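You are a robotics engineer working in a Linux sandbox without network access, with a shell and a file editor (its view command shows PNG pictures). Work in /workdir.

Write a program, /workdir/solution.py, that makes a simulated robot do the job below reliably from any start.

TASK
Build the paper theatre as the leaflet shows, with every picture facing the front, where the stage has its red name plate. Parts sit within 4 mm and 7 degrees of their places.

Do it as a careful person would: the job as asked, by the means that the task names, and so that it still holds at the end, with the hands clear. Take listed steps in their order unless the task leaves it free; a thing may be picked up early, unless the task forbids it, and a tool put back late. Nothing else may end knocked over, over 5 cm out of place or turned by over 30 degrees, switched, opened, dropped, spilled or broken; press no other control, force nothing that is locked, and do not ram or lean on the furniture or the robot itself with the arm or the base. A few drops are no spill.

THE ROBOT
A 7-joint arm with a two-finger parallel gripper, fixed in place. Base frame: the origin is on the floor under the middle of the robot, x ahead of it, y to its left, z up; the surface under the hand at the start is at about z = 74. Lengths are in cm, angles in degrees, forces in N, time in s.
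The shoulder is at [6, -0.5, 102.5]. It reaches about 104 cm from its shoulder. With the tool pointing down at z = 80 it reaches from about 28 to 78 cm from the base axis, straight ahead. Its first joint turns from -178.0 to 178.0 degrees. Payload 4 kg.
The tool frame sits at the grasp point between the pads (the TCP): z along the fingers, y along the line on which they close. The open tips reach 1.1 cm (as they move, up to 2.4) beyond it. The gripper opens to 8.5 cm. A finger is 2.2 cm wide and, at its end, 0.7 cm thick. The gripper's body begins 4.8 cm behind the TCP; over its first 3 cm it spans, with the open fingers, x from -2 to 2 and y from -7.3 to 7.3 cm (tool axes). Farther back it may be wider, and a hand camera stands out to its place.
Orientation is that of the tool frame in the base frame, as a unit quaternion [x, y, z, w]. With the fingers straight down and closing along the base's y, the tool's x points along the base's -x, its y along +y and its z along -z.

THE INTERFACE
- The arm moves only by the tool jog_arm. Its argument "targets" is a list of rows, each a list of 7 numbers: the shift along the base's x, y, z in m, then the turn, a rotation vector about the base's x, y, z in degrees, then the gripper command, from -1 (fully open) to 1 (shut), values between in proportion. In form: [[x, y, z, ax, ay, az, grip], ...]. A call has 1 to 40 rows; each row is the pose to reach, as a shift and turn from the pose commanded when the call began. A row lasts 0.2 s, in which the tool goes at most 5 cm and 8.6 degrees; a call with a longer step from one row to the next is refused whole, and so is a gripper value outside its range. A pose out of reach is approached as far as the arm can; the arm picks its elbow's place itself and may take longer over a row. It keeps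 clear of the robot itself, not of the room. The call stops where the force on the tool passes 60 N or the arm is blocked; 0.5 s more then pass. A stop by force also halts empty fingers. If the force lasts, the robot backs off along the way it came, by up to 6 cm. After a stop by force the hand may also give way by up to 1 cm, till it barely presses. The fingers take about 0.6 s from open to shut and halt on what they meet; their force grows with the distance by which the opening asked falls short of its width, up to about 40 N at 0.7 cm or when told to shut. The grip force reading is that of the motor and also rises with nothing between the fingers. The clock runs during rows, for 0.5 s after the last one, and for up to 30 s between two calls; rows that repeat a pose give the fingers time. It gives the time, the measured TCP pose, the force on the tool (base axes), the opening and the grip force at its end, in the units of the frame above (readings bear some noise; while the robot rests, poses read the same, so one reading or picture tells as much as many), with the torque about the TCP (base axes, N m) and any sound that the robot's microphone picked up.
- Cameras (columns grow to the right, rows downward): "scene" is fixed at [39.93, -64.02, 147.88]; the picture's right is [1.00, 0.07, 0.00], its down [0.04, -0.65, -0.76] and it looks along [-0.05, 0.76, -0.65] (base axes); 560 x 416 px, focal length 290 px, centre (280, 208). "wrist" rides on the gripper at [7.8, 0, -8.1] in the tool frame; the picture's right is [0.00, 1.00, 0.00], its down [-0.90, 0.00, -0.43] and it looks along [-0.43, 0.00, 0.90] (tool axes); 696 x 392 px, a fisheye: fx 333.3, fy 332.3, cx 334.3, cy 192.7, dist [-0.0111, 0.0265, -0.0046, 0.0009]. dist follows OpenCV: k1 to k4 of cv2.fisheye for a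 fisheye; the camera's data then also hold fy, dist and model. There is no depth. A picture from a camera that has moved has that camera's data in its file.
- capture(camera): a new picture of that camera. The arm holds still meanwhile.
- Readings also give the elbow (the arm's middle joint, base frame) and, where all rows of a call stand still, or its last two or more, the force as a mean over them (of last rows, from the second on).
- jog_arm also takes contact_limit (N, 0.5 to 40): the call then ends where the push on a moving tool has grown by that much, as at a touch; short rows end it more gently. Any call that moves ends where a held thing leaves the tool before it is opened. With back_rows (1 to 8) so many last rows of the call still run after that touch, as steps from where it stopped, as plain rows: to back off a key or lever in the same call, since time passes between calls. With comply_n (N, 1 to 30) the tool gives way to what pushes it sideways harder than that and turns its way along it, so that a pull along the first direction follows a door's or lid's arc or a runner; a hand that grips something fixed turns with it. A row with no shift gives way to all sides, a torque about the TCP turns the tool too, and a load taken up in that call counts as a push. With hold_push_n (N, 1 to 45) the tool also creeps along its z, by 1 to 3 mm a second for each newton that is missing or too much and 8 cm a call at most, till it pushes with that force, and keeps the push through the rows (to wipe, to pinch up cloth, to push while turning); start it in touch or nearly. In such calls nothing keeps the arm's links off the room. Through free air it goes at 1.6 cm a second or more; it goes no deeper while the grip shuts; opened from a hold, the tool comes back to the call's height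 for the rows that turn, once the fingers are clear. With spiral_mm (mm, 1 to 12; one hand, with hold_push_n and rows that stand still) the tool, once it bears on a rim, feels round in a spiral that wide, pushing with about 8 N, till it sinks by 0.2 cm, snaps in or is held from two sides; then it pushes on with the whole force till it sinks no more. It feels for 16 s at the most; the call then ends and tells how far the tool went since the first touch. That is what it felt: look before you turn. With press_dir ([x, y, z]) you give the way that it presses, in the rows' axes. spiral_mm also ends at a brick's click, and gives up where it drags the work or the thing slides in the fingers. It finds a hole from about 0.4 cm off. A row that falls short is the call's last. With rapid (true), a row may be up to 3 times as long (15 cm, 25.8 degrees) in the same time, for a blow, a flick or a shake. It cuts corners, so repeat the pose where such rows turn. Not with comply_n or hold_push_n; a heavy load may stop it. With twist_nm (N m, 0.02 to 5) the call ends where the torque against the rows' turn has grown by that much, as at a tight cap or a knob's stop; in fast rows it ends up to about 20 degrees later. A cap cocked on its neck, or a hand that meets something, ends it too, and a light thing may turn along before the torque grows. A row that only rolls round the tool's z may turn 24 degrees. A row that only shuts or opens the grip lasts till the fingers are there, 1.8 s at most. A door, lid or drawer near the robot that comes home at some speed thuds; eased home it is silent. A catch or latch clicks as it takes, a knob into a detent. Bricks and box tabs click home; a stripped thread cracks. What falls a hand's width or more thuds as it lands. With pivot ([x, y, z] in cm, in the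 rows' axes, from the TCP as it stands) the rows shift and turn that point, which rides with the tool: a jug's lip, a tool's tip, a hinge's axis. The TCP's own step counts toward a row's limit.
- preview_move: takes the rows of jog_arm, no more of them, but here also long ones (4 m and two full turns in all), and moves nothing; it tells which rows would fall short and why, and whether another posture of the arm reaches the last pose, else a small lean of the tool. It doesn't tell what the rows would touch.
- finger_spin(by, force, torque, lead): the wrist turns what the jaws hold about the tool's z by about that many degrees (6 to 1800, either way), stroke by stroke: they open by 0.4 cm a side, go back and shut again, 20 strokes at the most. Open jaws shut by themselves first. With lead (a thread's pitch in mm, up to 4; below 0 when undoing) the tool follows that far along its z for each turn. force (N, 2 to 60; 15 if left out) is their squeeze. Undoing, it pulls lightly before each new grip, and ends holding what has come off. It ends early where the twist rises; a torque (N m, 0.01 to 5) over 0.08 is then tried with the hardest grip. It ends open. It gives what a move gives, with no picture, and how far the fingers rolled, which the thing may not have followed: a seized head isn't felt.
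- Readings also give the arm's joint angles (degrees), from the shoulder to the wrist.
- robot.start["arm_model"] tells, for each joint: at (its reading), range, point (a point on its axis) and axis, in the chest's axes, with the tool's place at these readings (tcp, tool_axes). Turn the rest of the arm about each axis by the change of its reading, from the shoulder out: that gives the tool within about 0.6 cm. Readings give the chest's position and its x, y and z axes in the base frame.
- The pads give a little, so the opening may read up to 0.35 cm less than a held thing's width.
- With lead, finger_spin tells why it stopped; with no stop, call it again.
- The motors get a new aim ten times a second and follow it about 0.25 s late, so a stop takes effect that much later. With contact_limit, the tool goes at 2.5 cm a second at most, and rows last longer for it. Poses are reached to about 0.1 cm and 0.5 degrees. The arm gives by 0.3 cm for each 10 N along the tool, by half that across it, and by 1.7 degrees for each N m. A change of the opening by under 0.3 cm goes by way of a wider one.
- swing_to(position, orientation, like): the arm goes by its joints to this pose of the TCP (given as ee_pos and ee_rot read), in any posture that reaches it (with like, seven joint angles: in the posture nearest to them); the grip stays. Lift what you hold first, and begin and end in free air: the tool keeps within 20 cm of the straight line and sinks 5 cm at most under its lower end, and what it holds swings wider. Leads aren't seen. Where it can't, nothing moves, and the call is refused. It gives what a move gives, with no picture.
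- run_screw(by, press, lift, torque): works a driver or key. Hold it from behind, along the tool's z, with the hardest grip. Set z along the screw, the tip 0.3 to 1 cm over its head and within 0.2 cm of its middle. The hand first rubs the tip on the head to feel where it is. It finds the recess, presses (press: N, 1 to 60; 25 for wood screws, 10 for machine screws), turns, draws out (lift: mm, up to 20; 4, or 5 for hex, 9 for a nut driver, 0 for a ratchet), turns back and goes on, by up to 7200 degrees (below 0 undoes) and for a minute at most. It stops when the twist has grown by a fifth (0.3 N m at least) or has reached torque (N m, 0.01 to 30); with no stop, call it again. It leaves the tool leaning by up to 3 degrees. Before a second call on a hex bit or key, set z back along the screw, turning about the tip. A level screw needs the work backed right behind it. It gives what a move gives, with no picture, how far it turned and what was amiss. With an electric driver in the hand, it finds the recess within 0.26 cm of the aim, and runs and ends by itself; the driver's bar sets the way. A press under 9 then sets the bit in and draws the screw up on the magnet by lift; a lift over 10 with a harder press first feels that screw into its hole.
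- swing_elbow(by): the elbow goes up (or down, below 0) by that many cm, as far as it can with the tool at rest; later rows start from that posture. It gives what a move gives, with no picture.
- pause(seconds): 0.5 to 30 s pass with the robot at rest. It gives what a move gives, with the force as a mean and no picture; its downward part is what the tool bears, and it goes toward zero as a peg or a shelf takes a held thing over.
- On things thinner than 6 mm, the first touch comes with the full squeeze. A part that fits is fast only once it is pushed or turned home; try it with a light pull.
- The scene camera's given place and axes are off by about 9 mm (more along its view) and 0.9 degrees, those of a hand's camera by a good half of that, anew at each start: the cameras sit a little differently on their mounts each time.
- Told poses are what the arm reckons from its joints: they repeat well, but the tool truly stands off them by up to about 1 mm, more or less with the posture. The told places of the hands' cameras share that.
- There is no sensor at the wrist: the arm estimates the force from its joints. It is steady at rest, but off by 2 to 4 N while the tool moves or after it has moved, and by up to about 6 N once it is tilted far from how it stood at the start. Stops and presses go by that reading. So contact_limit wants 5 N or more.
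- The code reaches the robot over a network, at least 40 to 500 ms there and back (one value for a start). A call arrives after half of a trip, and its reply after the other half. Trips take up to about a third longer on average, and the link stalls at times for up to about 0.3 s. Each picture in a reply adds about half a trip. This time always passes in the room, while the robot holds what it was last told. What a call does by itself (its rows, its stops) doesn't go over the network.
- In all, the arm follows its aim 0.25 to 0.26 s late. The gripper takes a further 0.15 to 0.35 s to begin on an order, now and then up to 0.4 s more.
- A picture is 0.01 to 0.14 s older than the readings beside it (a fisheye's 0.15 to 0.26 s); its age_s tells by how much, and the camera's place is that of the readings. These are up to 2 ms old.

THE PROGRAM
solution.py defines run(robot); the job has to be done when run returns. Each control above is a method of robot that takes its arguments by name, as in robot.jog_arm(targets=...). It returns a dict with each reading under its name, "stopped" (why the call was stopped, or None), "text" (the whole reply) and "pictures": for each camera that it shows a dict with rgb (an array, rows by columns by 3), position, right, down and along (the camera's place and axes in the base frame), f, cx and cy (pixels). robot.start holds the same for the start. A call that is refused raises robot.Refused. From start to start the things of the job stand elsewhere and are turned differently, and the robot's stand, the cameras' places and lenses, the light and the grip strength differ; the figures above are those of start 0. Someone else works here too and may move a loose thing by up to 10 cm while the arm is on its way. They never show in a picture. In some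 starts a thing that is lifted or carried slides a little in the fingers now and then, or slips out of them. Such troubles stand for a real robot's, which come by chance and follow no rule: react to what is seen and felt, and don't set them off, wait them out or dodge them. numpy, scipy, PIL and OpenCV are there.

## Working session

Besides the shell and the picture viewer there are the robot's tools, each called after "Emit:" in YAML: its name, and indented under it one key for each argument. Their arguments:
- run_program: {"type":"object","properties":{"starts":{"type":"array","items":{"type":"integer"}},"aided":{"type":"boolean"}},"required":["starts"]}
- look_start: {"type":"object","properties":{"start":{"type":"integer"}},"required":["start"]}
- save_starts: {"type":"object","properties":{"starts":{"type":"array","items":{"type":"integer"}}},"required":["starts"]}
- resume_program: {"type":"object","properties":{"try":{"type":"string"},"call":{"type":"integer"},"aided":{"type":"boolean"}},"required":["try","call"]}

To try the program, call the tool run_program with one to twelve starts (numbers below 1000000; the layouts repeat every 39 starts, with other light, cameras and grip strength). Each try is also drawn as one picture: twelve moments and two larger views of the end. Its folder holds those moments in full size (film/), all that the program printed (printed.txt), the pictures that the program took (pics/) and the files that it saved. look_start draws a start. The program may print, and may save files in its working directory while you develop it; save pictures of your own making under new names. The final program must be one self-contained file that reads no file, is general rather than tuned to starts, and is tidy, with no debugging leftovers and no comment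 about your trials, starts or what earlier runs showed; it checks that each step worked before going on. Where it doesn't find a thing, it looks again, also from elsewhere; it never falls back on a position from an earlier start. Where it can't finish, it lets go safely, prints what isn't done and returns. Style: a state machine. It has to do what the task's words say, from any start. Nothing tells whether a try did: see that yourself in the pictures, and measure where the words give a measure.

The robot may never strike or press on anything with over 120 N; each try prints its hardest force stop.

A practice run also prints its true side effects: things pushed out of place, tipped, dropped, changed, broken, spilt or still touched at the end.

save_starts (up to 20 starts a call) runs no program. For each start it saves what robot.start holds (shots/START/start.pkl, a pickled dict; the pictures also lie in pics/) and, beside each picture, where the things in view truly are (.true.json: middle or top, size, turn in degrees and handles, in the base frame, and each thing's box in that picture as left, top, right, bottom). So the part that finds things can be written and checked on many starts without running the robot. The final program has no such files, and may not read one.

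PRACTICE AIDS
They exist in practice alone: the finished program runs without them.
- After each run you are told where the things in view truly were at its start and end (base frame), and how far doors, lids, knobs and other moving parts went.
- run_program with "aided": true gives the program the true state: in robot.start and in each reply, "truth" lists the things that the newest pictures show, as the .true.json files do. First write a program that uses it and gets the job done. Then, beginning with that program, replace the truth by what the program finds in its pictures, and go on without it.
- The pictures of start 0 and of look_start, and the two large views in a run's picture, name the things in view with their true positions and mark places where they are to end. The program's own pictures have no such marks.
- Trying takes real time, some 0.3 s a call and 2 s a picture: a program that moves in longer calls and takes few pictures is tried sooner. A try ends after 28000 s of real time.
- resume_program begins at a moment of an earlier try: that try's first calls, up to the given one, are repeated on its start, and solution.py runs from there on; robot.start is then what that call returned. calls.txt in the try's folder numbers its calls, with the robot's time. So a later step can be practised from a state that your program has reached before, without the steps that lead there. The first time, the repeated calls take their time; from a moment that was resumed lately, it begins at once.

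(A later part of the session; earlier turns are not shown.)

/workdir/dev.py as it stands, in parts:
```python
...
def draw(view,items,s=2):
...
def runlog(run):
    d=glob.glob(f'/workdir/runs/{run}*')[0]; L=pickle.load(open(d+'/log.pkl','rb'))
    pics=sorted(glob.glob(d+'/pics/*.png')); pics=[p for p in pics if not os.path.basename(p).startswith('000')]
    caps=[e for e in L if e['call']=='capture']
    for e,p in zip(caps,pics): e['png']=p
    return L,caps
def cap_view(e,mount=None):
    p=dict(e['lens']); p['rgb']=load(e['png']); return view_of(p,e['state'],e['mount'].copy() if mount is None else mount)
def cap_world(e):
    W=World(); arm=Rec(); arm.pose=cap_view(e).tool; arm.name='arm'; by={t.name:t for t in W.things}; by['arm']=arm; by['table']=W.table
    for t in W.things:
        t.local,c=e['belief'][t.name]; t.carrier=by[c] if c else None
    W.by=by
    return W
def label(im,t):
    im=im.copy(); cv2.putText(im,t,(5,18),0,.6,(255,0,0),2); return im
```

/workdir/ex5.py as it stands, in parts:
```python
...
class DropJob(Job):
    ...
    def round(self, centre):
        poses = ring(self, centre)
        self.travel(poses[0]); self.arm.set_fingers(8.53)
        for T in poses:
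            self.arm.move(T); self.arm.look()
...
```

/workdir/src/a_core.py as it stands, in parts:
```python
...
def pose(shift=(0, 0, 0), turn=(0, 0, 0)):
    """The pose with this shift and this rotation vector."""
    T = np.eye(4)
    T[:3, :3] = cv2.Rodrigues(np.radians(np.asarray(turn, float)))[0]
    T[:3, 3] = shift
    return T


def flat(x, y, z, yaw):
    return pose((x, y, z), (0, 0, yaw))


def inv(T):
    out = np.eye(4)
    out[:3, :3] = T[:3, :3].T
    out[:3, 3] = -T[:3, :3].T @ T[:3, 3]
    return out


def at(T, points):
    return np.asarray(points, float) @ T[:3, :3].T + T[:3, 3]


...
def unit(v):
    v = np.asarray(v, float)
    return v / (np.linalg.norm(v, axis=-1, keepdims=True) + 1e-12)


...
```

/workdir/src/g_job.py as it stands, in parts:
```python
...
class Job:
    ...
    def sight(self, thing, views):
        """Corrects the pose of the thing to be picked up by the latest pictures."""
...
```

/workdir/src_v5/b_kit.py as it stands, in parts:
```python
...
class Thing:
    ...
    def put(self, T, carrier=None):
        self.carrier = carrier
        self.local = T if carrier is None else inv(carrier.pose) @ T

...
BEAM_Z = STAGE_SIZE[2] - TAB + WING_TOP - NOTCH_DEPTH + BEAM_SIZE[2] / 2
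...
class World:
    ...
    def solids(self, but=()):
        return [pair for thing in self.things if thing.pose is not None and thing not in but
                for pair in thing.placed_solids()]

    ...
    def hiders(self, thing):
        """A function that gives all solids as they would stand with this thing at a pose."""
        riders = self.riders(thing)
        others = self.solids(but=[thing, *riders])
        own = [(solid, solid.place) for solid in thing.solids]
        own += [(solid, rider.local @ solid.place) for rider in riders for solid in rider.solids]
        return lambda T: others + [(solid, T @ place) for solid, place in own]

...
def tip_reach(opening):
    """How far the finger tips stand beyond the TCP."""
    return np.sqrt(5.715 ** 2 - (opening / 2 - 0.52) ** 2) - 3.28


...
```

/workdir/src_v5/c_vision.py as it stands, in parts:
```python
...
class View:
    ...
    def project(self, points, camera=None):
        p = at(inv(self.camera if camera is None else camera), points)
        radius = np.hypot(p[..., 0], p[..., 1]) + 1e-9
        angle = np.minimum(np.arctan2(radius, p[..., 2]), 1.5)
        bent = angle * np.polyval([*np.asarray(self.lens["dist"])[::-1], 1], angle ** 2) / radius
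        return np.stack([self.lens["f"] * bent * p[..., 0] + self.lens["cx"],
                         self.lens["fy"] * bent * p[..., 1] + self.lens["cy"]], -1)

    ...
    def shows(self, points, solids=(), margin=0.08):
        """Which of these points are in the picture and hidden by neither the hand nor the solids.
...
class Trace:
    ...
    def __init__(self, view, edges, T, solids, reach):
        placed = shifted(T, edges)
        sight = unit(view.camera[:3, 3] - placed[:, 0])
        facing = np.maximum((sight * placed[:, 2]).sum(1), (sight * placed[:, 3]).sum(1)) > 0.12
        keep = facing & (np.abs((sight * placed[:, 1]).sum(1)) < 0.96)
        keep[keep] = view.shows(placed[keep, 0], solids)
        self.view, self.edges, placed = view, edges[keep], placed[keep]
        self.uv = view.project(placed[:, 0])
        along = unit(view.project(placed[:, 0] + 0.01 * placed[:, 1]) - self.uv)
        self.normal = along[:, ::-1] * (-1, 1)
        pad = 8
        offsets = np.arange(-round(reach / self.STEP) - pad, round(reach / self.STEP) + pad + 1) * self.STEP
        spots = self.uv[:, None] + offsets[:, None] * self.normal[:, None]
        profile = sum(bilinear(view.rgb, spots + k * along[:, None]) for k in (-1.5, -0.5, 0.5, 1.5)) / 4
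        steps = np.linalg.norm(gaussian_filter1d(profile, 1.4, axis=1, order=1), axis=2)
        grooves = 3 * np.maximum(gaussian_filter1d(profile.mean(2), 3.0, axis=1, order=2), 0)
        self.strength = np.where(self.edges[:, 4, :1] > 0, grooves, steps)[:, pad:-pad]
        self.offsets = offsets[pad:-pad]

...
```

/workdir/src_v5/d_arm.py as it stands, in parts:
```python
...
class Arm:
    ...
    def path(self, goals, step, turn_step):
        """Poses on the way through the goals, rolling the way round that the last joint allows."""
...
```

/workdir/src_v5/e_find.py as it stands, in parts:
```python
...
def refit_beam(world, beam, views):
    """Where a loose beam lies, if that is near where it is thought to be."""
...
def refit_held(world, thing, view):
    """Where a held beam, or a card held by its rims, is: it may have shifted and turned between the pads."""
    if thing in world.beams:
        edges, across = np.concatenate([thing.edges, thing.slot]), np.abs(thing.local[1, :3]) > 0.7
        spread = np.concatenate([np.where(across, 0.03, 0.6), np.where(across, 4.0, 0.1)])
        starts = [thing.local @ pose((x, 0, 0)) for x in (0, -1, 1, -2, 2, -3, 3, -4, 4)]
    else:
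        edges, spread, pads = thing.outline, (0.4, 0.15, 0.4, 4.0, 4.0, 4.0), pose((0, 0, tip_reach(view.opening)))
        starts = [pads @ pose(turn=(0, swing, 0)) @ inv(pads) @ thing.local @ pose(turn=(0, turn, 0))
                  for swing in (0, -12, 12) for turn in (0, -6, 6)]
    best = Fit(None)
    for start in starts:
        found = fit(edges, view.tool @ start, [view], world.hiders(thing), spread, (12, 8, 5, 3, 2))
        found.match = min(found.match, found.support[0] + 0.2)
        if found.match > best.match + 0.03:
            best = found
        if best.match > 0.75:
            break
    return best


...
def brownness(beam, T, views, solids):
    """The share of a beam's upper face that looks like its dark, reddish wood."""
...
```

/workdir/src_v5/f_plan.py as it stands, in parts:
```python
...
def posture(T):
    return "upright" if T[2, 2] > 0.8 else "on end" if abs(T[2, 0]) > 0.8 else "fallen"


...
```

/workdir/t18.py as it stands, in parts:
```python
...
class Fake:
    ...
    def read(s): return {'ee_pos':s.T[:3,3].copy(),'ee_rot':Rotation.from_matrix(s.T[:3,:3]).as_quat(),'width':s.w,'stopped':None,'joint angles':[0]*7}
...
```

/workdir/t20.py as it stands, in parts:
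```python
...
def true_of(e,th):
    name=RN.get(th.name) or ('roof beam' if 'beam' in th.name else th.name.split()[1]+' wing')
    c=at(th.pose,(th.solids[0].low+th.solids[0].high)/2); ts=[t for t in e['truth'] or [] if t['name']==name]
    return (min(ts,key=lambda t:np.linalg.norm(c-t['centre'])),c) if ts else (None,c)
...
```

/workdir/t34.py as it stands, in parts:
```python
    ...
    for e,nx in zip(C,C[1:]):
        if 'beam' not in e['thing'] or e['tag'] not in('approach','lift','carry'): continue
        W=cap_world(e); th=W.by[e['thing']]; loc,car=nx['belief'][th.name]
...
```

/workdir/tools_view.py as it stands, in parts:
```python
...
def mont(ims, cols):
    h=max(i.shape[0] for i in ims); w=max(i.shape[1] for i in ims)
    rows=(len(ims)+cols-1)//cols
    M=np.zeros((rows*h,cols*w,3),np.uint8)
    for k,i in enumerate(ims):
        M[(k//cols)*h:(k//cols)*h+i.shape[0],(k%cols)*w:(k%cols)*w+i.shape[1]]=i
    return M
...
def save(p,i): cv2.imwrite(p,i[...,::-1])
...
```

```bash
cd /workdir; export OMP_NUM_THREADS=1 OPENBLAS_NUM_THREADS=1; cat > t35.py <<'E'
# at each beam/crest insert: true offsets of the card tops and the beam, in the true stage frame
from t20 import *
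for d in sorted(glob.glob('/workdir/runs/'+sys.argv[1])):
    run=os.path.basename(d); L,C=runlog(run); print(run); known={}
    for k,e in enumerate(L[:-2]):
        if e['call']!='capture': continue
        W=None
        if L[k+1]['tag']=='insert' and ('beam' in e['thing'] or 'crest' in e['thing']):
            W=cap_world(e); T=e['truth']; st=[t for t in T if t['name']=='theatre stage'][0]
            g={t['name']:np.array(t['centre']) for t in T}
            S=flat(*st['centre'][:2],74,st['yaw'])
            if 'footlight strip' in g: dd=g['footlight strip']-st['centre']; S=flat(*st['centre'][:2],74,np.degrees(np.arctan2(dd[1],dd[0]))+90)
            th=W.by[e['thing']]; t,c=true_of(e,th); b=at(inv(S),t['centre']); bb=at(inv(W.stage.pose),c); side=np.sign(b[0]); row=''
            if 'beam' in th.name:
              for nm in ('arch',('left' if side<0 else 'right')+' column',('left' if side<0 else 'right')+' tree','backdrop'):
                cd=W.by[nm]; tt,cc=true_of(e,cd)
                if tt is None: row+=' --'; continue
                p=at(inv(S),tt['centre']); top=at(cd.local,(0,0,12.4))[1]-cd.seat[1,3]
                row+=' %.2f(%.2f)'%((p[1]-cd.seat[1,3])*2.1,top)
              b-=(side*8.2,1.3,BEAM_Z); bb-=(side*8.2,1.3,BEAM_Z)
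            else:
              row=' beams '+str([(at(inv(S),x['centre'])-(0,1.3,BEAM_Z)).round(2).tolist() for x in T if x['name']=='roof beam'])+' bel '+str([(x.local[:3,3]-(0,1.3,BEAM_Z)).round(2).tolist() for x in W.beams])
              b-=(0,-3,15.7); bb-=(0,-3,15.7)
            s=L[k+1]['state']
            print(' ',e['n'],th.name[:3],'true',b.round(2),'tilt',t['tilt'],'bel',bb.round(2),row,'dz %.2f'%(s['ee_pos'][2]-e['state']['ee_pos'][2]),'F',s['ft_force'][2],'MISS' if L[k+2]['tag']=='note_miss' else 'ok')
E
timeout 500 python3 t35.py '028_*'
```

```text
028_start157
  293 fir true [-0.02 -0.37  1.3 ] tilt 1 bel [ 0.01 -0.01  1.41]  -0.01(0.01) -0.21(-0.05) -0.03(0.03) 0.43(0.38) dz -0.72 F 10.2 MISS
  300 fir true [ 0.07 -0.27  1.3 ] tilt 1 bel [0.06 0.21 1.39]  -0.43(0.01) -0.21(-0.05) -0.03(0.03) 0.43(0.38) dz -0.67 F 0.9 MISS
  307 fir true [ 0.01 -1.57  1.2 ] tilt 2 bel [ 0.05 -0.23  1.49]  -0.43(0.01) -0.21(-0.05) -0.03(0.03) -0.41(0.38) dz -0.27 F -0.8 MISS
  314 fir true [ 0.18 -0.37  1.2 ] tilt 2 bel [0.16 0.06 1.33]  -0.01(0.01) 0.00(-0.05) -0.03(0.03) -0.41(0.38) dz -0.31 F -0.6 MISS
  321 fir true [-0.23 -0.28  1.3 ] tilt 1 bel [-0.22  0.02  1.37]  -0.22(0.01) 0.00(-0.05) -0.03(0.03) -0.41(0.38) dz -0.42 F 0.3 MISS
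  328 fir true [-0.03  0.03  1.2 ] tilt 1 bel [-0.04  0.47  1.28]  -0.22(0.01) 0.00(-0.05) -0.03(0.03) -0.62(0.38) dz -0.45 F 0.3 MISS
  338 fir true [-0.01 -0.87  1.2 ] tilt 1 bel [ 0.02 -0.45  1.34]  0.41(0.01) 0.21(-0.05) -0.03(0.03) -0.41(0.38) dz -0.24 F 0.2 MISS
  377 fir true [-0.02 -0.37  1.2 ] tilt 1 bel [0.01 0.03 1.32]  0.41(0.01) 0.21(-0.05) -0.03(0.03) -0.62(0.38) dz -0.31 F 1.2 MISS
  384 fir true [-0.03 -0.07  1.3 ] tilt 1 bel [0.04 0.25 1.39]  0.41(0.01) 0.21(-0.05) -0.03(0.03) -0.62(0.38) dz -0.56 F 2.2 MISS
  391 fir true [-0.01 -0.67  1.2 ] tilt 1 bel [ 0.02 -0.26  1.29]  0.41(0.01) 0.21(-0.05) -0.03(0.03) -0.62(0.38) dz -0.23 F -0.1 MISS
  398 fir true [ 0.27 -0.26  1.2 ] tilt 1 bel [ 0.29 -0.02  1.34]  -0.43(0.01) 0.42(-0.05) -0.03(0.03) -0.62(0.38) dz -0.35 F -1.5 MISS
  405 fir true [-0.23 -0.28  1.2 ] tilt 0 bel [-0.25 -0.    1.31]  -0.01(0.01) -0.42(-0.05) -0.03(0.03) 0.01(0.38) dz -1.16 F 6.3 MISS
  412 fir true [-0.04  0.13  1.4 ] tilt 0 bel [-0.03  0.41  1.44]  -0.43(0.01) -0.42(-0.05) -0.45(0.03) -0.62(0.38) dz -0.38 F 0.2 MISS
  422 fir true [-0.01 -0.77  1.2 ] tilt 0 bel [-0.02 -0.48  1.34]  -0.01(0.01) -0.21(-0.05) -0.24(0.03) -0.41(0.38) dz -0.98 F 5.1 ok
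  445 sec true [-0.04 -0.13  1.2 ] tilt 0 bel [0.03 0.04 1.31]  0.20(0.01) -0.01(-0.37) 0.03(-0.01) -0.41(0.38) dz -1.18 F 2.3 ok
  468 cre true [-0.21 -0.11  1.3 ] tilt 0 bel [-0.1  -0.04  1.31]  beams [[-8.24, -0.03, 0.0], [8.17, -0.07, 0.0]] bel [[8.07, 0.01, 0.07], [-8.2, -0.01, -0.01]] dz -1.30 F 1.3 ok
028_start158
  347 fir true [0.12 0.29 1.3 ] tilt 1 bel [ 0.04 -0.01  1.35]  -0.06(-0.00) 0.01(0.03) -0.08(0.07) -0.16(-0.00) dz -0.32 F 0.2 MISS
  354 fir true [0.04 1.6  1.3 ] tilt 0 bel [0.   0.19 1.35]  -0.06(-0.00) -0.41(0.03) -0.29(0.07) -0.16(-0.00) dz -0.29 F -0.1 MISS
  361 fir true [ 0.09 -0.01  1.3 ] tilt 0 bel [ 0.01 -0.22  1.32]  -0.06(-0.00) -0.41(0.03) -0.50(0.07) -0.16(-0.00) dz -1.10 F 4.5 ok
  384 sec true [0.09 0.3  1.4 ] tilt 1 bel [-0.01  0.01  1.35]  -0.04(-0.00) -0.01(0.00) -0.09(0.01) -0.16(-0.00) dz -0.45 F 2.1 MISS
  391 sec true [ 0.   -2.79  0.6 ] tilt 6 bel [0.03 0.2  1.65]  -0.87(-0.00) 0.01(0.00) -0.08(0.01) -0.78(-0.00) dz 0.00 F 0.6 MISS
  398 sec true [-0.16 -0.48  1.3 ] tilt 0 bel [-0.09 -0.29  1.32]  -0.48(-0.00) 0.42(0.00) 0.39(0.01) -0.53(-0.00) dz -0.89 F 8.8 ok
028_start159
  298 fir true [0.14 2.99 1.2 ] tilt 2 bel [-0.04 -0.04  1.35]  0.00(0.01) -0.00(0.03) 0.02(0.03) -0.42(-0.47) dz -0.35 F 0.9 MISS
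  305 fir true [ 0.02 -2.81  1.  ] tilt 0 bel [-0.01  0.2   1.77]  0.63(0.01) 0.42(0.03) -0.20(0.03) 0.00(-0.47) dz 0.16 F 0.7 MISS
  312 fir true [ 0.07 -0.23  1.5 ] tilt 0 bel [ 0.01 -0.26  1.39]  -0.21(0.01) -0.01(0.03) 0.45(0.03) 0.22(-0.47) dz -1.03 F 3.4 ok
  335 sec true [0.05 0.43 1.  ] tilt 0 bel [-0.02 -0.01  1.73]  -0.63(0.01) 0.64(0.01) -0.44(0.07) -0.62(-0.47) dz -0.18 F -1.7 MISS
  347 sec true [ 0.06 -3.47  1.1 ] tilt 1 bel [-0.   -0.29  1.38]  -0.21(0.01) 0.01(0.01) 0.18(0.07) 0.01(-0.47) dz -0.25 F 0.7 MISS
  354 sec true [ 0.17 -2.85  1.2 ] tilt 2 bel [ 0.15 -0.02  1.31]  -0.21(0.01) -0.41(0.01) -0.25(0.07) -0.21(-0.47) dz -0.09 F -0.2 MISS
  361 sec true [-0.11 -3.26  1.3 ] tilt 2 bel [-0.19 -0.04  1.42]  -0.63(0.01) -0.41(0.01) -0.25(0.07) -0.62(-0.47) dz -0.21 F 0.0 MISS
  368 sec true [-0.07  0.54  1.5 ] tilt 1 bel [-0.02  0.41  1.39]  -0.64(0.01) -0.41(0.01) -0.46(0.07) -0.62(-0.47) dz -0.41 F 1.7 MISS
  375 sec true [-0.03 -0.36  1.4 ] tilt 0 bel [-0.   -0.44  1.36]  -0.01(0.01) -0.41(0.01) -0.46(0.07) 0.00(-0.47) dz -0.41 F 1.3 MISS
  451 sec true [0.01 0.94 1.2 ] tilt 2 bel [-0.05  0.06  1.33]  -0.21(0.01) -0.41(0.01) -0.46(0.07) -0.21(-0.47) dz -1.27 F 1.7 ok
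  475 cre true [ 0.03 -0.1   1.3 ] tilt 0 bel [-0.01 -0.02  1.26]  beams [[8.25, 0.04, 0.0], [-8.16, -0.14, 0.0]] bel [[-8.2, -0.0, 0.03], [8.2, -0.02, 0.0]] dz -1.24 F -2.8 ok
028_start160
  337 fir true [-0.   -0.05  1.6 ] tilt 0 bel [0.02 0.01 1.37]  0.07(0.20) 0.14(0.22) 0.04(-0.03) 0.12(0.01) dz -1.51 F 0.4 ok
  360 sec true [0.07 0.1  1.4 ] tilt 0 bel [0.04 0.06 1.42]  0.07(0.20) 0.10(0.02) 0.06(0.03) 0.12(0.01) dz -1.37 F 5.7 ok
  383 cre true [-0.04  0.12  1.3 ] tilt 0 bel [0.03 0.03 1.28]  beams [[8.23, 0.01, 0.0], [-8.17, 0.05, 0.0]] bel [[-8.2, -0.03, 0.01], [8.18, 0.02, 0.03]] dz -1.22 F 2.5 ok
028_start161
  438 fir true [0.12 0.07 1.5 ] tilt 0 bel [0.05 0.01 1.42]  -0.15(-0.02) 0.03(0.01) 0.14(-0.00) 0.08(-0.00) dz -1.46 F 3.4 ok
  479 sec true [ 0.12 -0.08  1.3 ] tilt 3 bel [0.01 0.01 1.38]  0.06(-0.02) -0.10(0.00) -0.03(0.01) 0.08(-0.00) dz -0.44 F 1.6 MISS
  486 sec true [0.07 0.72 1.4 ] tilt 1 bel [0.04 0.28 1.38]  0.06(-0.02) -0.35(0.00) -0.24(0.01) 0.08(-0.00) dz -0.43 F 0.7 MISS
  493 sec true [0.07 1.84 1.4 ] tilt 0 bel [-0.06 -0.25  1.35]  0.06(-0.02) -0.14(0.00) -0.24(0.01) -0.12(-0.00) dz -1.37 F 5.9 ok
  517 cre true [-0.01  0.25  0.9 ] tilt 0 bel [-0.02  0.31  1.3 ]  beams [[8.32, 0.43, 0.0], [-8.17, 0.56, 0.0]] bel [[-8.22, 0.02, 0.0], [8.21, 0.49, -0.02]] dz -0.44 F 1.0 MISS
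  527 cre true [-0.02  0.35  1.2 ] tilt 0 bel [0.01 0.31 1.22]  beams [[8.32, 0.43, 0.0], [-8.17, 0.56, 0.0]] bel [[-8.22, 0.02, 0.0], [8.21, 0.49, -0.02]] dz -0.75 F 9.4 MISS
  534 cre true [-0.04  0.45  1.3 ] tilt 3 bel [0.02 0.39 1.29]  beams [[8.23, 0.41, 0.0], [-8.17, 0.56, 0.0]] bel [[-8.22, 0.02, 0.0], [8.21, 0.49, -0.02]] dz -0.79 F 1.7 MISS
  541 cre true [0.01 0.16 1.3 ] tilt 3 bel [-0.03  0.13  1.3 ]  beams [[8.23, 0.41, 0.0], [-8.17, 0.56, 0.0]] bel [[-8.22, 0.02, 0.0], [8.21, 0.49, -0.02]] dz -0.79 F 0.8 MISS
  548 cre true [0.39 0.33 1.5 ] tilt 3 bel [0.45 0.29 1.27]  beams [[8.38, 0.13, 0.0], [-8.11, 0.26, 0.0]] bel [[-8.22, 0.02, 0.0], [8.21, 0.49, -0.02]] dz -0.52 F 1.5 MISS
  555 cre true [-0.44  0.38  1.3 ] tilt 1 bel [-0.49  0.27  1.23]  beams [[8.32, -0.08, 0.0], [-8.19, 0.15, 0.0]] bel [[-8.22, 0.02, 0.0], [8.21, 0.49, -0.02]] dz -0.56 F 1.2 MISS
  565 cre true [0.93 0.12 1.4 ] tilt 1 bel [0.85 0.15 1.54]  beams [[8.33, -0.18, 0.0], [-8.16, -0.05, 0.0]] bel [[-8.22, 0.02, 0.0], [8.21, 0.49, -0.02]] dz -0.58 F 2.9 MISS
  572 cre true [-0.81  0.21  1.3 ] tilt 3 bel [-0.9   0.13  1.42]  beams [[7.86, -0.37, 0.5], [-8.63, -0.24, 0.0]] bel [[-8.22, 0.02, 0.0], [8.21, 0.49, -0.02]] dz -0.34 F 1.9 MISS
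  582 cre true [-0.06  0.55  1.1 ] tilt 1 bel [-0.01  0.59  1.23]  beams [[8.17, -0.41, 0.0], [-8.32, -0.28, 0.0]] bel [[-8.22, 0.02, 0.0], [8.21, 0.49, -0.02]] dz -0.16 F 0.9 MISS
  589 cre true [-0.03 -0.16  1.1 ] tilt 0 bel [-0.02 -0.06  1.34]  beams [[8.19, -0.51, 0.0], [-8.3, -0.38, 0.0]] bel [[-8.22, 0.02, 0.0], [8.21, 0.49, -0.02]] dz -0.61 F 1.7 MISS
  596 cre true [1.35 0.09 1.2 ] tilt 2 bel [1.35 0.15 1.5 ]  beams [[8.21, -0.61, 0.0], [-8.28, -0.48, 0.0]] bel [[-8.22, 0.02, 0.0], [8.21, 0.49, -0.02]] dz -0.01 F 2.9 MISS
  606 cre true [-1.3   0.12  1.5 ] tilt 0 bel [-1.34  0.15  1.53]  beams [[8.21, -0.61, 0.0], [-8.28, -0.48, 0.0]] bel [[-8.22, 0.02, 0.0], [8.21, 0.49, -0.02]] dz -0.33 F 1.3 MISS
  613 cre true [0.37 0.42 1.6 ] tilt 2 bel [0.41 0.47 1.31]  beams [[8.22, -0.1, 0.0], [-8.28, 0.03, 0.0]] bel [[-8.22, 0.02, 0.0], [8.21, 0.49, -0.02]] dz -1.03 F 8.3 ok
028_start162
  514 fir true [ 0.02 -0.1   1.3 ] tilt 1 bel [ 0.03 -0.    1.38]  -0.04(0.26) 0.24(0.01) 0.13(0.01) 0.03(0.01) dz -1.21 F 4.8 ok
  537 sec true [ 0.05 -0.18  1.3 ] tilt 1 bel [ 0.02 -0.05  1.3 ]  -0.04(0.26) -0.22(-0.00) -0.09(0.06) 0.03(0.01) dz -1.22 F 2.3 ok
  560 cre true [ 0.   -0.11  0.7 ] tilt 0 bel [-0.07 -0.05  1.26]  beams [[8.21, 0.0, 0.0], [-8.26, -0.09, 0.0]] bel [[8.21, -0.03, -0.01], [-8.2, -0.01, -0.03]] dz -0.68 F 9.0 MISS
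  570 cre true [ 0.1 -0.1  1.3] tilt 0 bel [ 0.07 -0.1   1.3 ]  beams [[8.21, 0.0, 0.0], [-8.26, -0.09, 0.0]] bel [[8.21, -0.03, -0.01], [-8.2, -0.01, -0.03]] dz -1.31 F 0.1 ok
```

```bash
cd /workdir; export OMP_NUM_THREADS=1 OPENBLAS_NUM_THREADS=1; cat > t36.py <<'E'
from t20 import *
ims=[]
for d in sorted(glob.glob('/workdir/runs/028_*')):
    run=os.path.basename(d); L,C=runlog(run); m=C[-1]['mount']
    for want in (1.0,8.5):
        e=[e for e in C if e['tag']=='calibrate_camera' and abs(e['state']['width']-want)<.2][-1]
        v=cap_view(e,m); w=v.opening; tip=tip_reach(w); S=5
        c=v.project(at(v.tool,(1.1,w/2 if w>2 else 0,tip)))
        o=np.round(c-(28,14)).astype(int); im=up(np.clip(v.rgb[o[1]:o[1]+56,o[0]:o[0]+56]*1.3,0,255).astype(np.uint8),S)
        for sy in (-1,1):
          for p in [(1.1,sy*w/2,tip-k) for k in (0,.5,1,1.5,2)]+[(1.1,sy*(w/2+k),tip) for k in (.2,.4,.6)]:
            u=(v.project(at(v.tool,p))-o+.5)*S-.5; cv2.circle(im,tuple(int(round(x)) for x in u),1,(0,255,0),-1)
        ims.append(label(im,run[-3:]))
save('v/a.png',mont(ims[::2]+ims[1::2],6))
E
timeout 500 python3 t36.py
```

```text
(no output)
```

View /workdir/v/a.png

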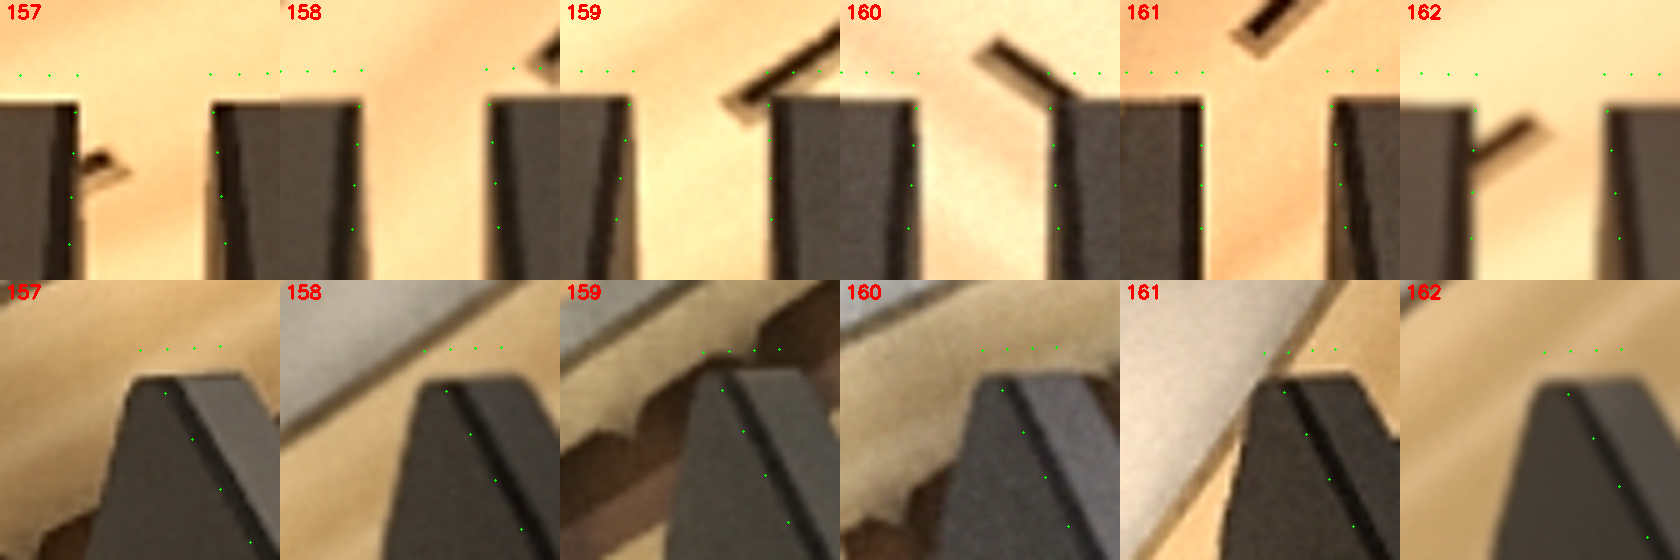

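```bash
cd /workdir; export OMP_NUM_THREADS=1 OPENBLAS_NUM_THREADS=1
python3 - <<'E'
p='src/c_vision.py'; s=open(p).read()
s=s.replace("""        facing = np.maximum((sight * placed[:, 2]).sum(1), (sight * placed[:, 3]).sum(1)) > 0.12
        keep = facing & (np.abs((sight * placed[:, 1]).sum(1)) < 0.96)
        keep[keep] = view.shows(placed[keep, 0], solids)
""","""        worse, better = np.sort((sight[:, None] * placed[:, 2:4]).sum(2)).T
        keep = ((worse > 0.12) | (worse * better < 0)) & (np.abs((sight * placed[:, 1]).sum(1)) < 0.96)
        keep[keep] = view.shows(placed[keep, 0] + 0.12 * unit(placed[keep, 2] + placed[keep, 3]), solids)
""")
open(p,'w').write(s)
E
cat > t37.py <<'E'
# replay the beam belief chain with the current code; errors in the tool frame
from t20 import *
def chains(pattern):
    for d in sorted(glob.glob('/workdir/runs/'+pattern)):
        run=os.path.basename(d); L,C=runlog(run); cur=[]
        for e in C:
            ok='beam' in e['thing'] and e['tag'] in('approach','lift','carry','align','pick','grip')
            if cur and (not ok or e['tag']=='approach' and cur[-1]['tag']!='approach'):
                if cur[-1]['tag']!='approach': yield run,L,cur
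                cur=[]
            if ok: cur.append(e)
stats=[]
for pattern in sys.argv[1].split(','):
  for run,L,caps in chains(pattern):
    ap=[e for e in caps if e['tag']=='approach'][-2:]; W=cap_world(ap[0]); th=W.by[ap[0]['thing']]; V=[]; row='%s %d %s'%(run[-3:],ap[0]['n'],posture(th.pose)[:3])
    def err(e,th,tool):
        t,c=true_of(e,th); return tool[:3,:3].T@(np.array(t['centre'])-c) if t else np.full(3,np.nan)
    for e in ap:
        V.append(cap_view(e)); f=refit_beam(W,th,V); th.put(f.pose,th.carrier); d=err(e,th,V[-1].tool)
    row+=' a%.2f(%.2f %.2f %.2f)'%(f.match,*d); stats.append(('a',d))
    g=[x for x in L if x['n']>ap[-1]['n'] and x['tag']=='grip'][:2][-1]['state']; T=pose(g['ee_pos']); T[:3,:3]=Rotation.from_quat(g['ee_rot']).as_matrix()
    held=[e for e in caps if e['tag']!='approach']; local=held[0]['belief'][th.name][0].copy()
    c=(inv(T)@th.pose)[:3,3]; local[0,3],local[2,3]=c[0],c[2]
    for k,e in enumerate(held[:int(sys.argv[2])]):
        W=cap_world(e); th=W.by[e['thing']]; th.local=local; v=cap_view(e)
        if getattr(th.carrier,'name','')!='arm': break
        f=refit_held(W,th,v)
        if f.match>0.45: local=th.local=inv(v.tool)@f.pose
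        d=err(e,th,v.tool); row+=' %s%.2f(%.2f %.2f)'%(e['tag'][0],f.match,d[0],d[2]); stats.append(('h',d))
    print(row.replace('0.','.'),flush=True)
for k in 'ah':
    D=np.array([d for t,d in stats if t==k]); print(k,'median',np.nanmedian(D,0),'p90',np.nanpercentile(abs(D),90,axis=0))
E
python3 - <<'E'
p='/workdir/src/e_find.py'; s=open(p).read()
s=s.replace("""        starts = [thing.local @ pose((x, 0, 0)) for x in (0, -1, 1, -2, 2, -3, 3, -4, 4)]""","""        starts = [thing.local]""")
s=s.replace("spread, (12, 8, 5, 3, 2))\n        found.match = min","spread, (6, 4, 3, 2))\n        found.match = min")
open(p,'w').write(s)
E
timeout 560 python3 t37.py '028_*,016_*' 4
```

```text
157 279 upr a.83(-.06 .04 .01) l.72(-.04 .04) c.71(-.00 .02) a.70(.01 -.02) a.65(.02 -.03)
157 363 upr a.85(.02 .07 .01) l.73(.03 .05) c.72(-.01 -.05) a.71(.02 -.01) a.67(.06 -.01)
157 431 upr a.87(-.02 .05 .05) l.81(-.13 .09) c.82(-.18 .09) a.82(-.20 .06) a.78(-.17 .05)
158 296 fal a.82(.03 .04 -.05) l.96(.07 -.08) c.70(.12 -.05) a.81(-.01 -.06) a.99(.08 -.13)
158 314 on  a.44(.06 -.06 -.04) l.49(.09 -.08) c.33(.09 -.11) a.48(.03 -.03) a.50(-.01 -.02)
158 333 upr a.62(2.80 -.01 -.14) l.25(2.71 -.14) c.35(2.71 -.18) a.40(2.73 -.16) a.31(2.74 -.08)
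158 370 upr a.83(.04 .04 .02) l.77(.02 -.03) c.57(.01 .07) a.79(.00 .19) a.73(-.02 .27)
158 424 upr a.82(-.31 .04 .10) l.59(-.36 .08)
158 450 upr a.82(-.29 .03 .16) l.59(-.36 .17)
158 476 upr a.82(-.37 -.04 .21) l.57(-.32 .04)
158 502 upr a.83(-.09 .00 .14) l.60(-.01 .05) c.57(-.05 .39)
158 532 upr a.83(-.25 -.01 .20) l.61(-.38 .12) c.63(-.21 -.08)
159 284 upr a.72(-.09 .02 .00) l.69(.03 -.42) c.59(.05 -.05) a.85(-.05 .19) a.80(-.05 .37)
159 321 upr a.84(.11 .07 -.05) l.59(.14 -.24) c.61(.06 -.39) a.61(.03 -.07) a.71(.13 -.37)
159 437 upr a.85(.12 .07 -.04) l.61(.09 -.07) c.59(-.04 .06) a.64(-.01 -.06) a.60(.05 .13)
160 279 upr a.73(-.01 -.10 .00) l.61(.01 .08)
160 305 upr a.73(-.06 -.11 .02) l.65(-.02 .14) c.61(.06 .20) a.66(.01 .15) a.62(.06 .14)
160 323 upr a.84(.09 -.00 .05) l.58(.10 -.03) c.62(.07 -.20) a.59(.14 -.14) a.58(.09 -.27)
160 346 upr a.86(.09 -.08 .02) l.79(.04 -.06) c.83(-.00 -.06) a.83(.01 -.01) a.81(-.04 -.02)
161 397 upr a.88(-.00 .03 -.01) l.60(.01 .18)
161 424 upr a.92(.05 .01 .00) l.61(.06 .04) c.63(-.01 -.04) a.73(-.02 -.05) a.65(.04 -.03)
161 447 upr a.89(-.01 -.01 .01) l.78(.00 .24) c.82(-.06 .23) a.81(-.05 .16) a.80(-.04 .24)
161 465 upr a.87(-.00 .00 .01) l.72(.01 -.00) c.61(.07 -.05) a.49(.00 .03) a.57(.06 .01)
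162 481 upr a.79(.04 .05 .00) l.75(.15 -.02) c.49(.03 -.01) a.50(-.01 -.04) a.48(-.03 .04)
162 500 upr a.88(.04 -.06 -.02) l.79(-.09 .00) c.81(-.12 .12) a.83(-.16 .11) a.78(-.14 .10)
162 523 upr a.91(-.02 .02 .03) l.80(-.06 .04) c.69(-.10 .02) a.67(-.10 .08) a.66(-.15 .10)
106 304 upr a.90(-.04 -.02 -.00) l.86(.02 -.02) c.82(.02 -.01) a.82(.07 -.02) a.77(-.00 -.01)
106 327 upr a.84(.01 .00 .03) l.89(-.07 .06) c.75(-.12 .14) a.53(-.09 .05) a.51(-.03 -.02)
t80 287 upr a.77(-.01 .01 -.01) l.73(-.04 -.09) c.58(-.03 .00) a.50(-.04 .08) a.54(-.06 .27)
t80 311 fal a.80(.02 .00 -.10) l.94(.03 -.00) c.98(.03 -.08) a.99(.11 -.08) a.99(.04 -.11)Traceback (most recent call last):
  File "/workdir/t37.py", line 15, in <module>
    ap=[e for e in caps if e['tag']=='approach'][-2:]; W=cap_world(ap[0]); th=W.by[ap[0]['thing']]; V=[]; row='%s %d %s'%(run[-3:],ap[0]['n'],posture(th.pose)[:3])
                                                                   ~~^^^
IndexError: list index out of range
```

```bash
cd /workdir; export OMP_NUM_THREADS=1 OPENBLAS_NUM_THREADS=1; python3 - <<'E'
s=open('t37.py').read()
s=s.replace("if cur[-1]['tag']!='approach': yield","if cur[-1]['tag']!='approach' and cur[0]['tag']=='approach': yield")
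s=s.replace("d=err(e,th,V[-1].tool)\n","d=err(e,th,V[-1].tool); row+=' [%.2f s%.2f %.2f b%.2f]'%(f.match,*f.support[:2],brownness(th,f.pose,V,W.hiders(th)(f.pose)))\n")
s=s.replace("row+=' a%.2f(%.2f %.2f %.2f)'%(f.match,*d)","row+=' (%.2f %.2f %.2f)'%(*d,)")
s=s.replace("""        if f.match>0.45: local=th.local=inv(v.tool)@f.pose
""","""        mv=np.linalg.norm(at(f.pose,th.solids[0].corners)-at(th.pose,th.solids[0].corners),axis=1).max()
        if f.match>0.45 and mv>0.45: local=th.local=inv(v.tool)@f.pose; row+='*'
""")
s=s.replace("row+=' %s%.2f(%.2f %.2f)'%(e['tag'][0],f.match,d[0],d[2])","row+=' %s%.2f/%.1f(%.1f %.1f)'%(e['tag'][0],f.match,mv,d[0],d[2])")
open('t37.py','w').write(s)
E
timeout 560 python3 t37.py '028_start15[89],016_start[89]*,016_start116' 3
```

```text
158 296 fal [.91 s.89 .89 b1.00] [.82 s.93 .89 b1.00] (.03 .04 -.05) l.96/.0(.0 -.1) c.70/.0(.1 -.0) a.83/.0(-.0 -.1)
158 314 on  [.44 s.72 .93 b.00] [.44 s.81 .91 b.00] (.06 -.06 -.04) l.49/.2(.0 -.0) c.33/.1(.0 -.0) a.48/.0(.0 -.0)
158 333 upr [.64 s.89 .59 b.85] [.62 s.48 .67 b.87] (2.80 -.01 -.14) l.25/1.4(2.7 -.1) c.35/1.0(2.7 -.2) a.40/.7(2.7 -.2)
158 370 upr [.85 s.56 .89 b1.00] [.83 s.55 .84 b.96] (.04 .04 .02) l.77/.1(.0 .0) c.57/.2(.0 .0) a.55/.2(.0 .0)
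158 424 upr [.82 s.69 .82 b1.00] [.82 s.75 .80 b1.00] (-.31 .04 .10) l.59/.2(-.4 .1)
158 450 upr [.81 s.65 .82 b1.00] [.82 s.66 .83 b1.00] (-.29 .03 .16) l.59/.2(-.4 .2)
158 476 upr [.83 s.74 .82 b1.00] [.82 s.73 .81 b1.00] (-.37 -.04 .21) l.57/.2(-.3 .1)
158 502 upr [.83 s.65 .85 b1.00] [.83 s.61 .86 b1.00] (-.09 .00 .14) l.60/.3(-.2 .1)* c.57/.7(-.1 .4)
158 532 upr [.83 s.63 .85 b1.00] [.83 s.72 .82 b1.00] (-.25 -.01 .20) l.61/.3(-.3 .2) c.52/.3(-.3 .2)
159 284 upr [.74 s.96 .70 b1.00] [.72 s.90 .69 b1.00] (-.09 .02 .00) l.69/.4(-.1 -.1) c.59/.3(.0 -.0) a.64/.2(-.0 -.1)
159 321 upr [.92 s.96 .90 b1.00] [.84 s.49 .87 b.98] (.11 .07 -.05) l.59/.2(.1 -.0) c.63/.1(-.0 .0) a.57/.2(.0 -.0)
159 437 upr [.91 s.92 .90 b1.00] [.85 s.59 .87 b.96] (.12 .07 -.04) l.61/.1(.1 .0) c.58/.0(-.0 .1) a.64/.1(-.0 -.0)
t80 287 upr [.82 s.54 .88 b1.00] [.77 s.29 .87 b.76] (-.01 .01 -.01) l.73/.1(-.1 -.1) c.58/.3(-.0 -.1) a.49/.3(-.0 -.0)
t80 311 fal [.92 s.84 .86 b1.00] [.80 s.85 .82 b.97] (.02 .00 -.10) l.94/.1(.0 -.0) c.98/.0(.0 -.1) a.99/.1(.1 -.1)
t80 370 on  [.42 s.66 .87 b.00] [.41 s.57 .88 b.00] (.03 .04 -.02) l.86/.2(-.0 -.0) c.57/.3(.1 .0) a.64/.1(.0 .0)
t80 391 upr [.83 s.96 .80 b1.00] [.81 s.64 .82 b1.00] (-.00 .05 -.01) l.74/.1(.1 .0) c.63/.1(-.0 -.0) a.63/.1(.0 .0)
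t93 146 fal [.87 s.99 .99 b1.00] [.87 s.98 .98 b1.00] (-.02 .02 .03) l.89/.0(-.0 .0) c.92/.0(.0 .0) a.88/.0(.0 .0)
t93 321 upr [.98 s.98 .98 b1.00] [.91 s.86 .89 b1.00] (.08 -.04 -.04) l.73/.1(.0 -.1) c.54/.4(.0 .0)* a.57/.6(-.0 .2)
t93 373 fal [.87 s.98 .99 b1.00] [.84 s.81 .91 b1.00] (-.00 -.04 .03) l.15/.6(-3.0 .0) c.29/.7(-3.0 -.0) a.15/.4(-2.9 .0)
t93 397 fal [.50 s.41 .58 b1.00] [.55 s.43 .48 b1.00] (1.34 -.02 1.25) l.57/.2(1.4 1.3) c.42/.1(1.4 1.2)
t95 279 upr [.72 s.94 .64 b1.00] [.79 s.95 .77 b1.00] (-.06 .03 -.02) l.62/.1(-.1 -.0) c.67/.2(-.0 -.1) a.67/.2(-.0 -.1)
t95 302 upr [.81 s.98 .75 b1.00] [.82 s.98 .78 b1.00] (.01 -.01 -.02) l.81/.1(.0 -.0) c.76/.2(.0 -.0) a.74/.2(.0 -.0)
a median [ 0.002  0.013 -0.01 ] p90 [0.366 0.058 0.191]
h median [ 0.012  0.001 -0.015] p90 [1.943 0.072 0.181]
```

```bash
cd /workdir; export OMP_NUM_THREADS=1 OPENBLAS_NUM_THREADS=1; cat > t38.py <<'E'
# show beliefs (after the look) on given captures: run n [n ...] triples "run:n"
from t20 import *
ims=[]
for a in sys.argv[1:]:
    run,n=a.split(':'); L,C=runlog(run); k=[i for i,e in enumerate(C) if e['n']>=int(n)][0]; e=C[k]
    W=cap_world(e); th=W.by[e['thing'] or e['lost'][0]]; loc,car=C[min(k+1,len(C)-1)]['belief'][th.name]
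    if car==e['belief'][th.name][1] and loc is not None: th.local=loc
    im=draw(cap_view(e),[(th.edges,th.pose,W.hiders(th)(th.pose))] if th.pose is not None else [],1); ims.append(label(im[:,100:600],'%s %d %s'%(run[-3:],e['n'],e['tag'])))
save('v/a.png',mont(ims,min(len(ims),3)))
E
timeout 200 python3 t38.py 028_start158:333 028_start158:335 028_start158:424 028_start158:541 016_start93:397 028_start158:545
```

```text
(no output)
```

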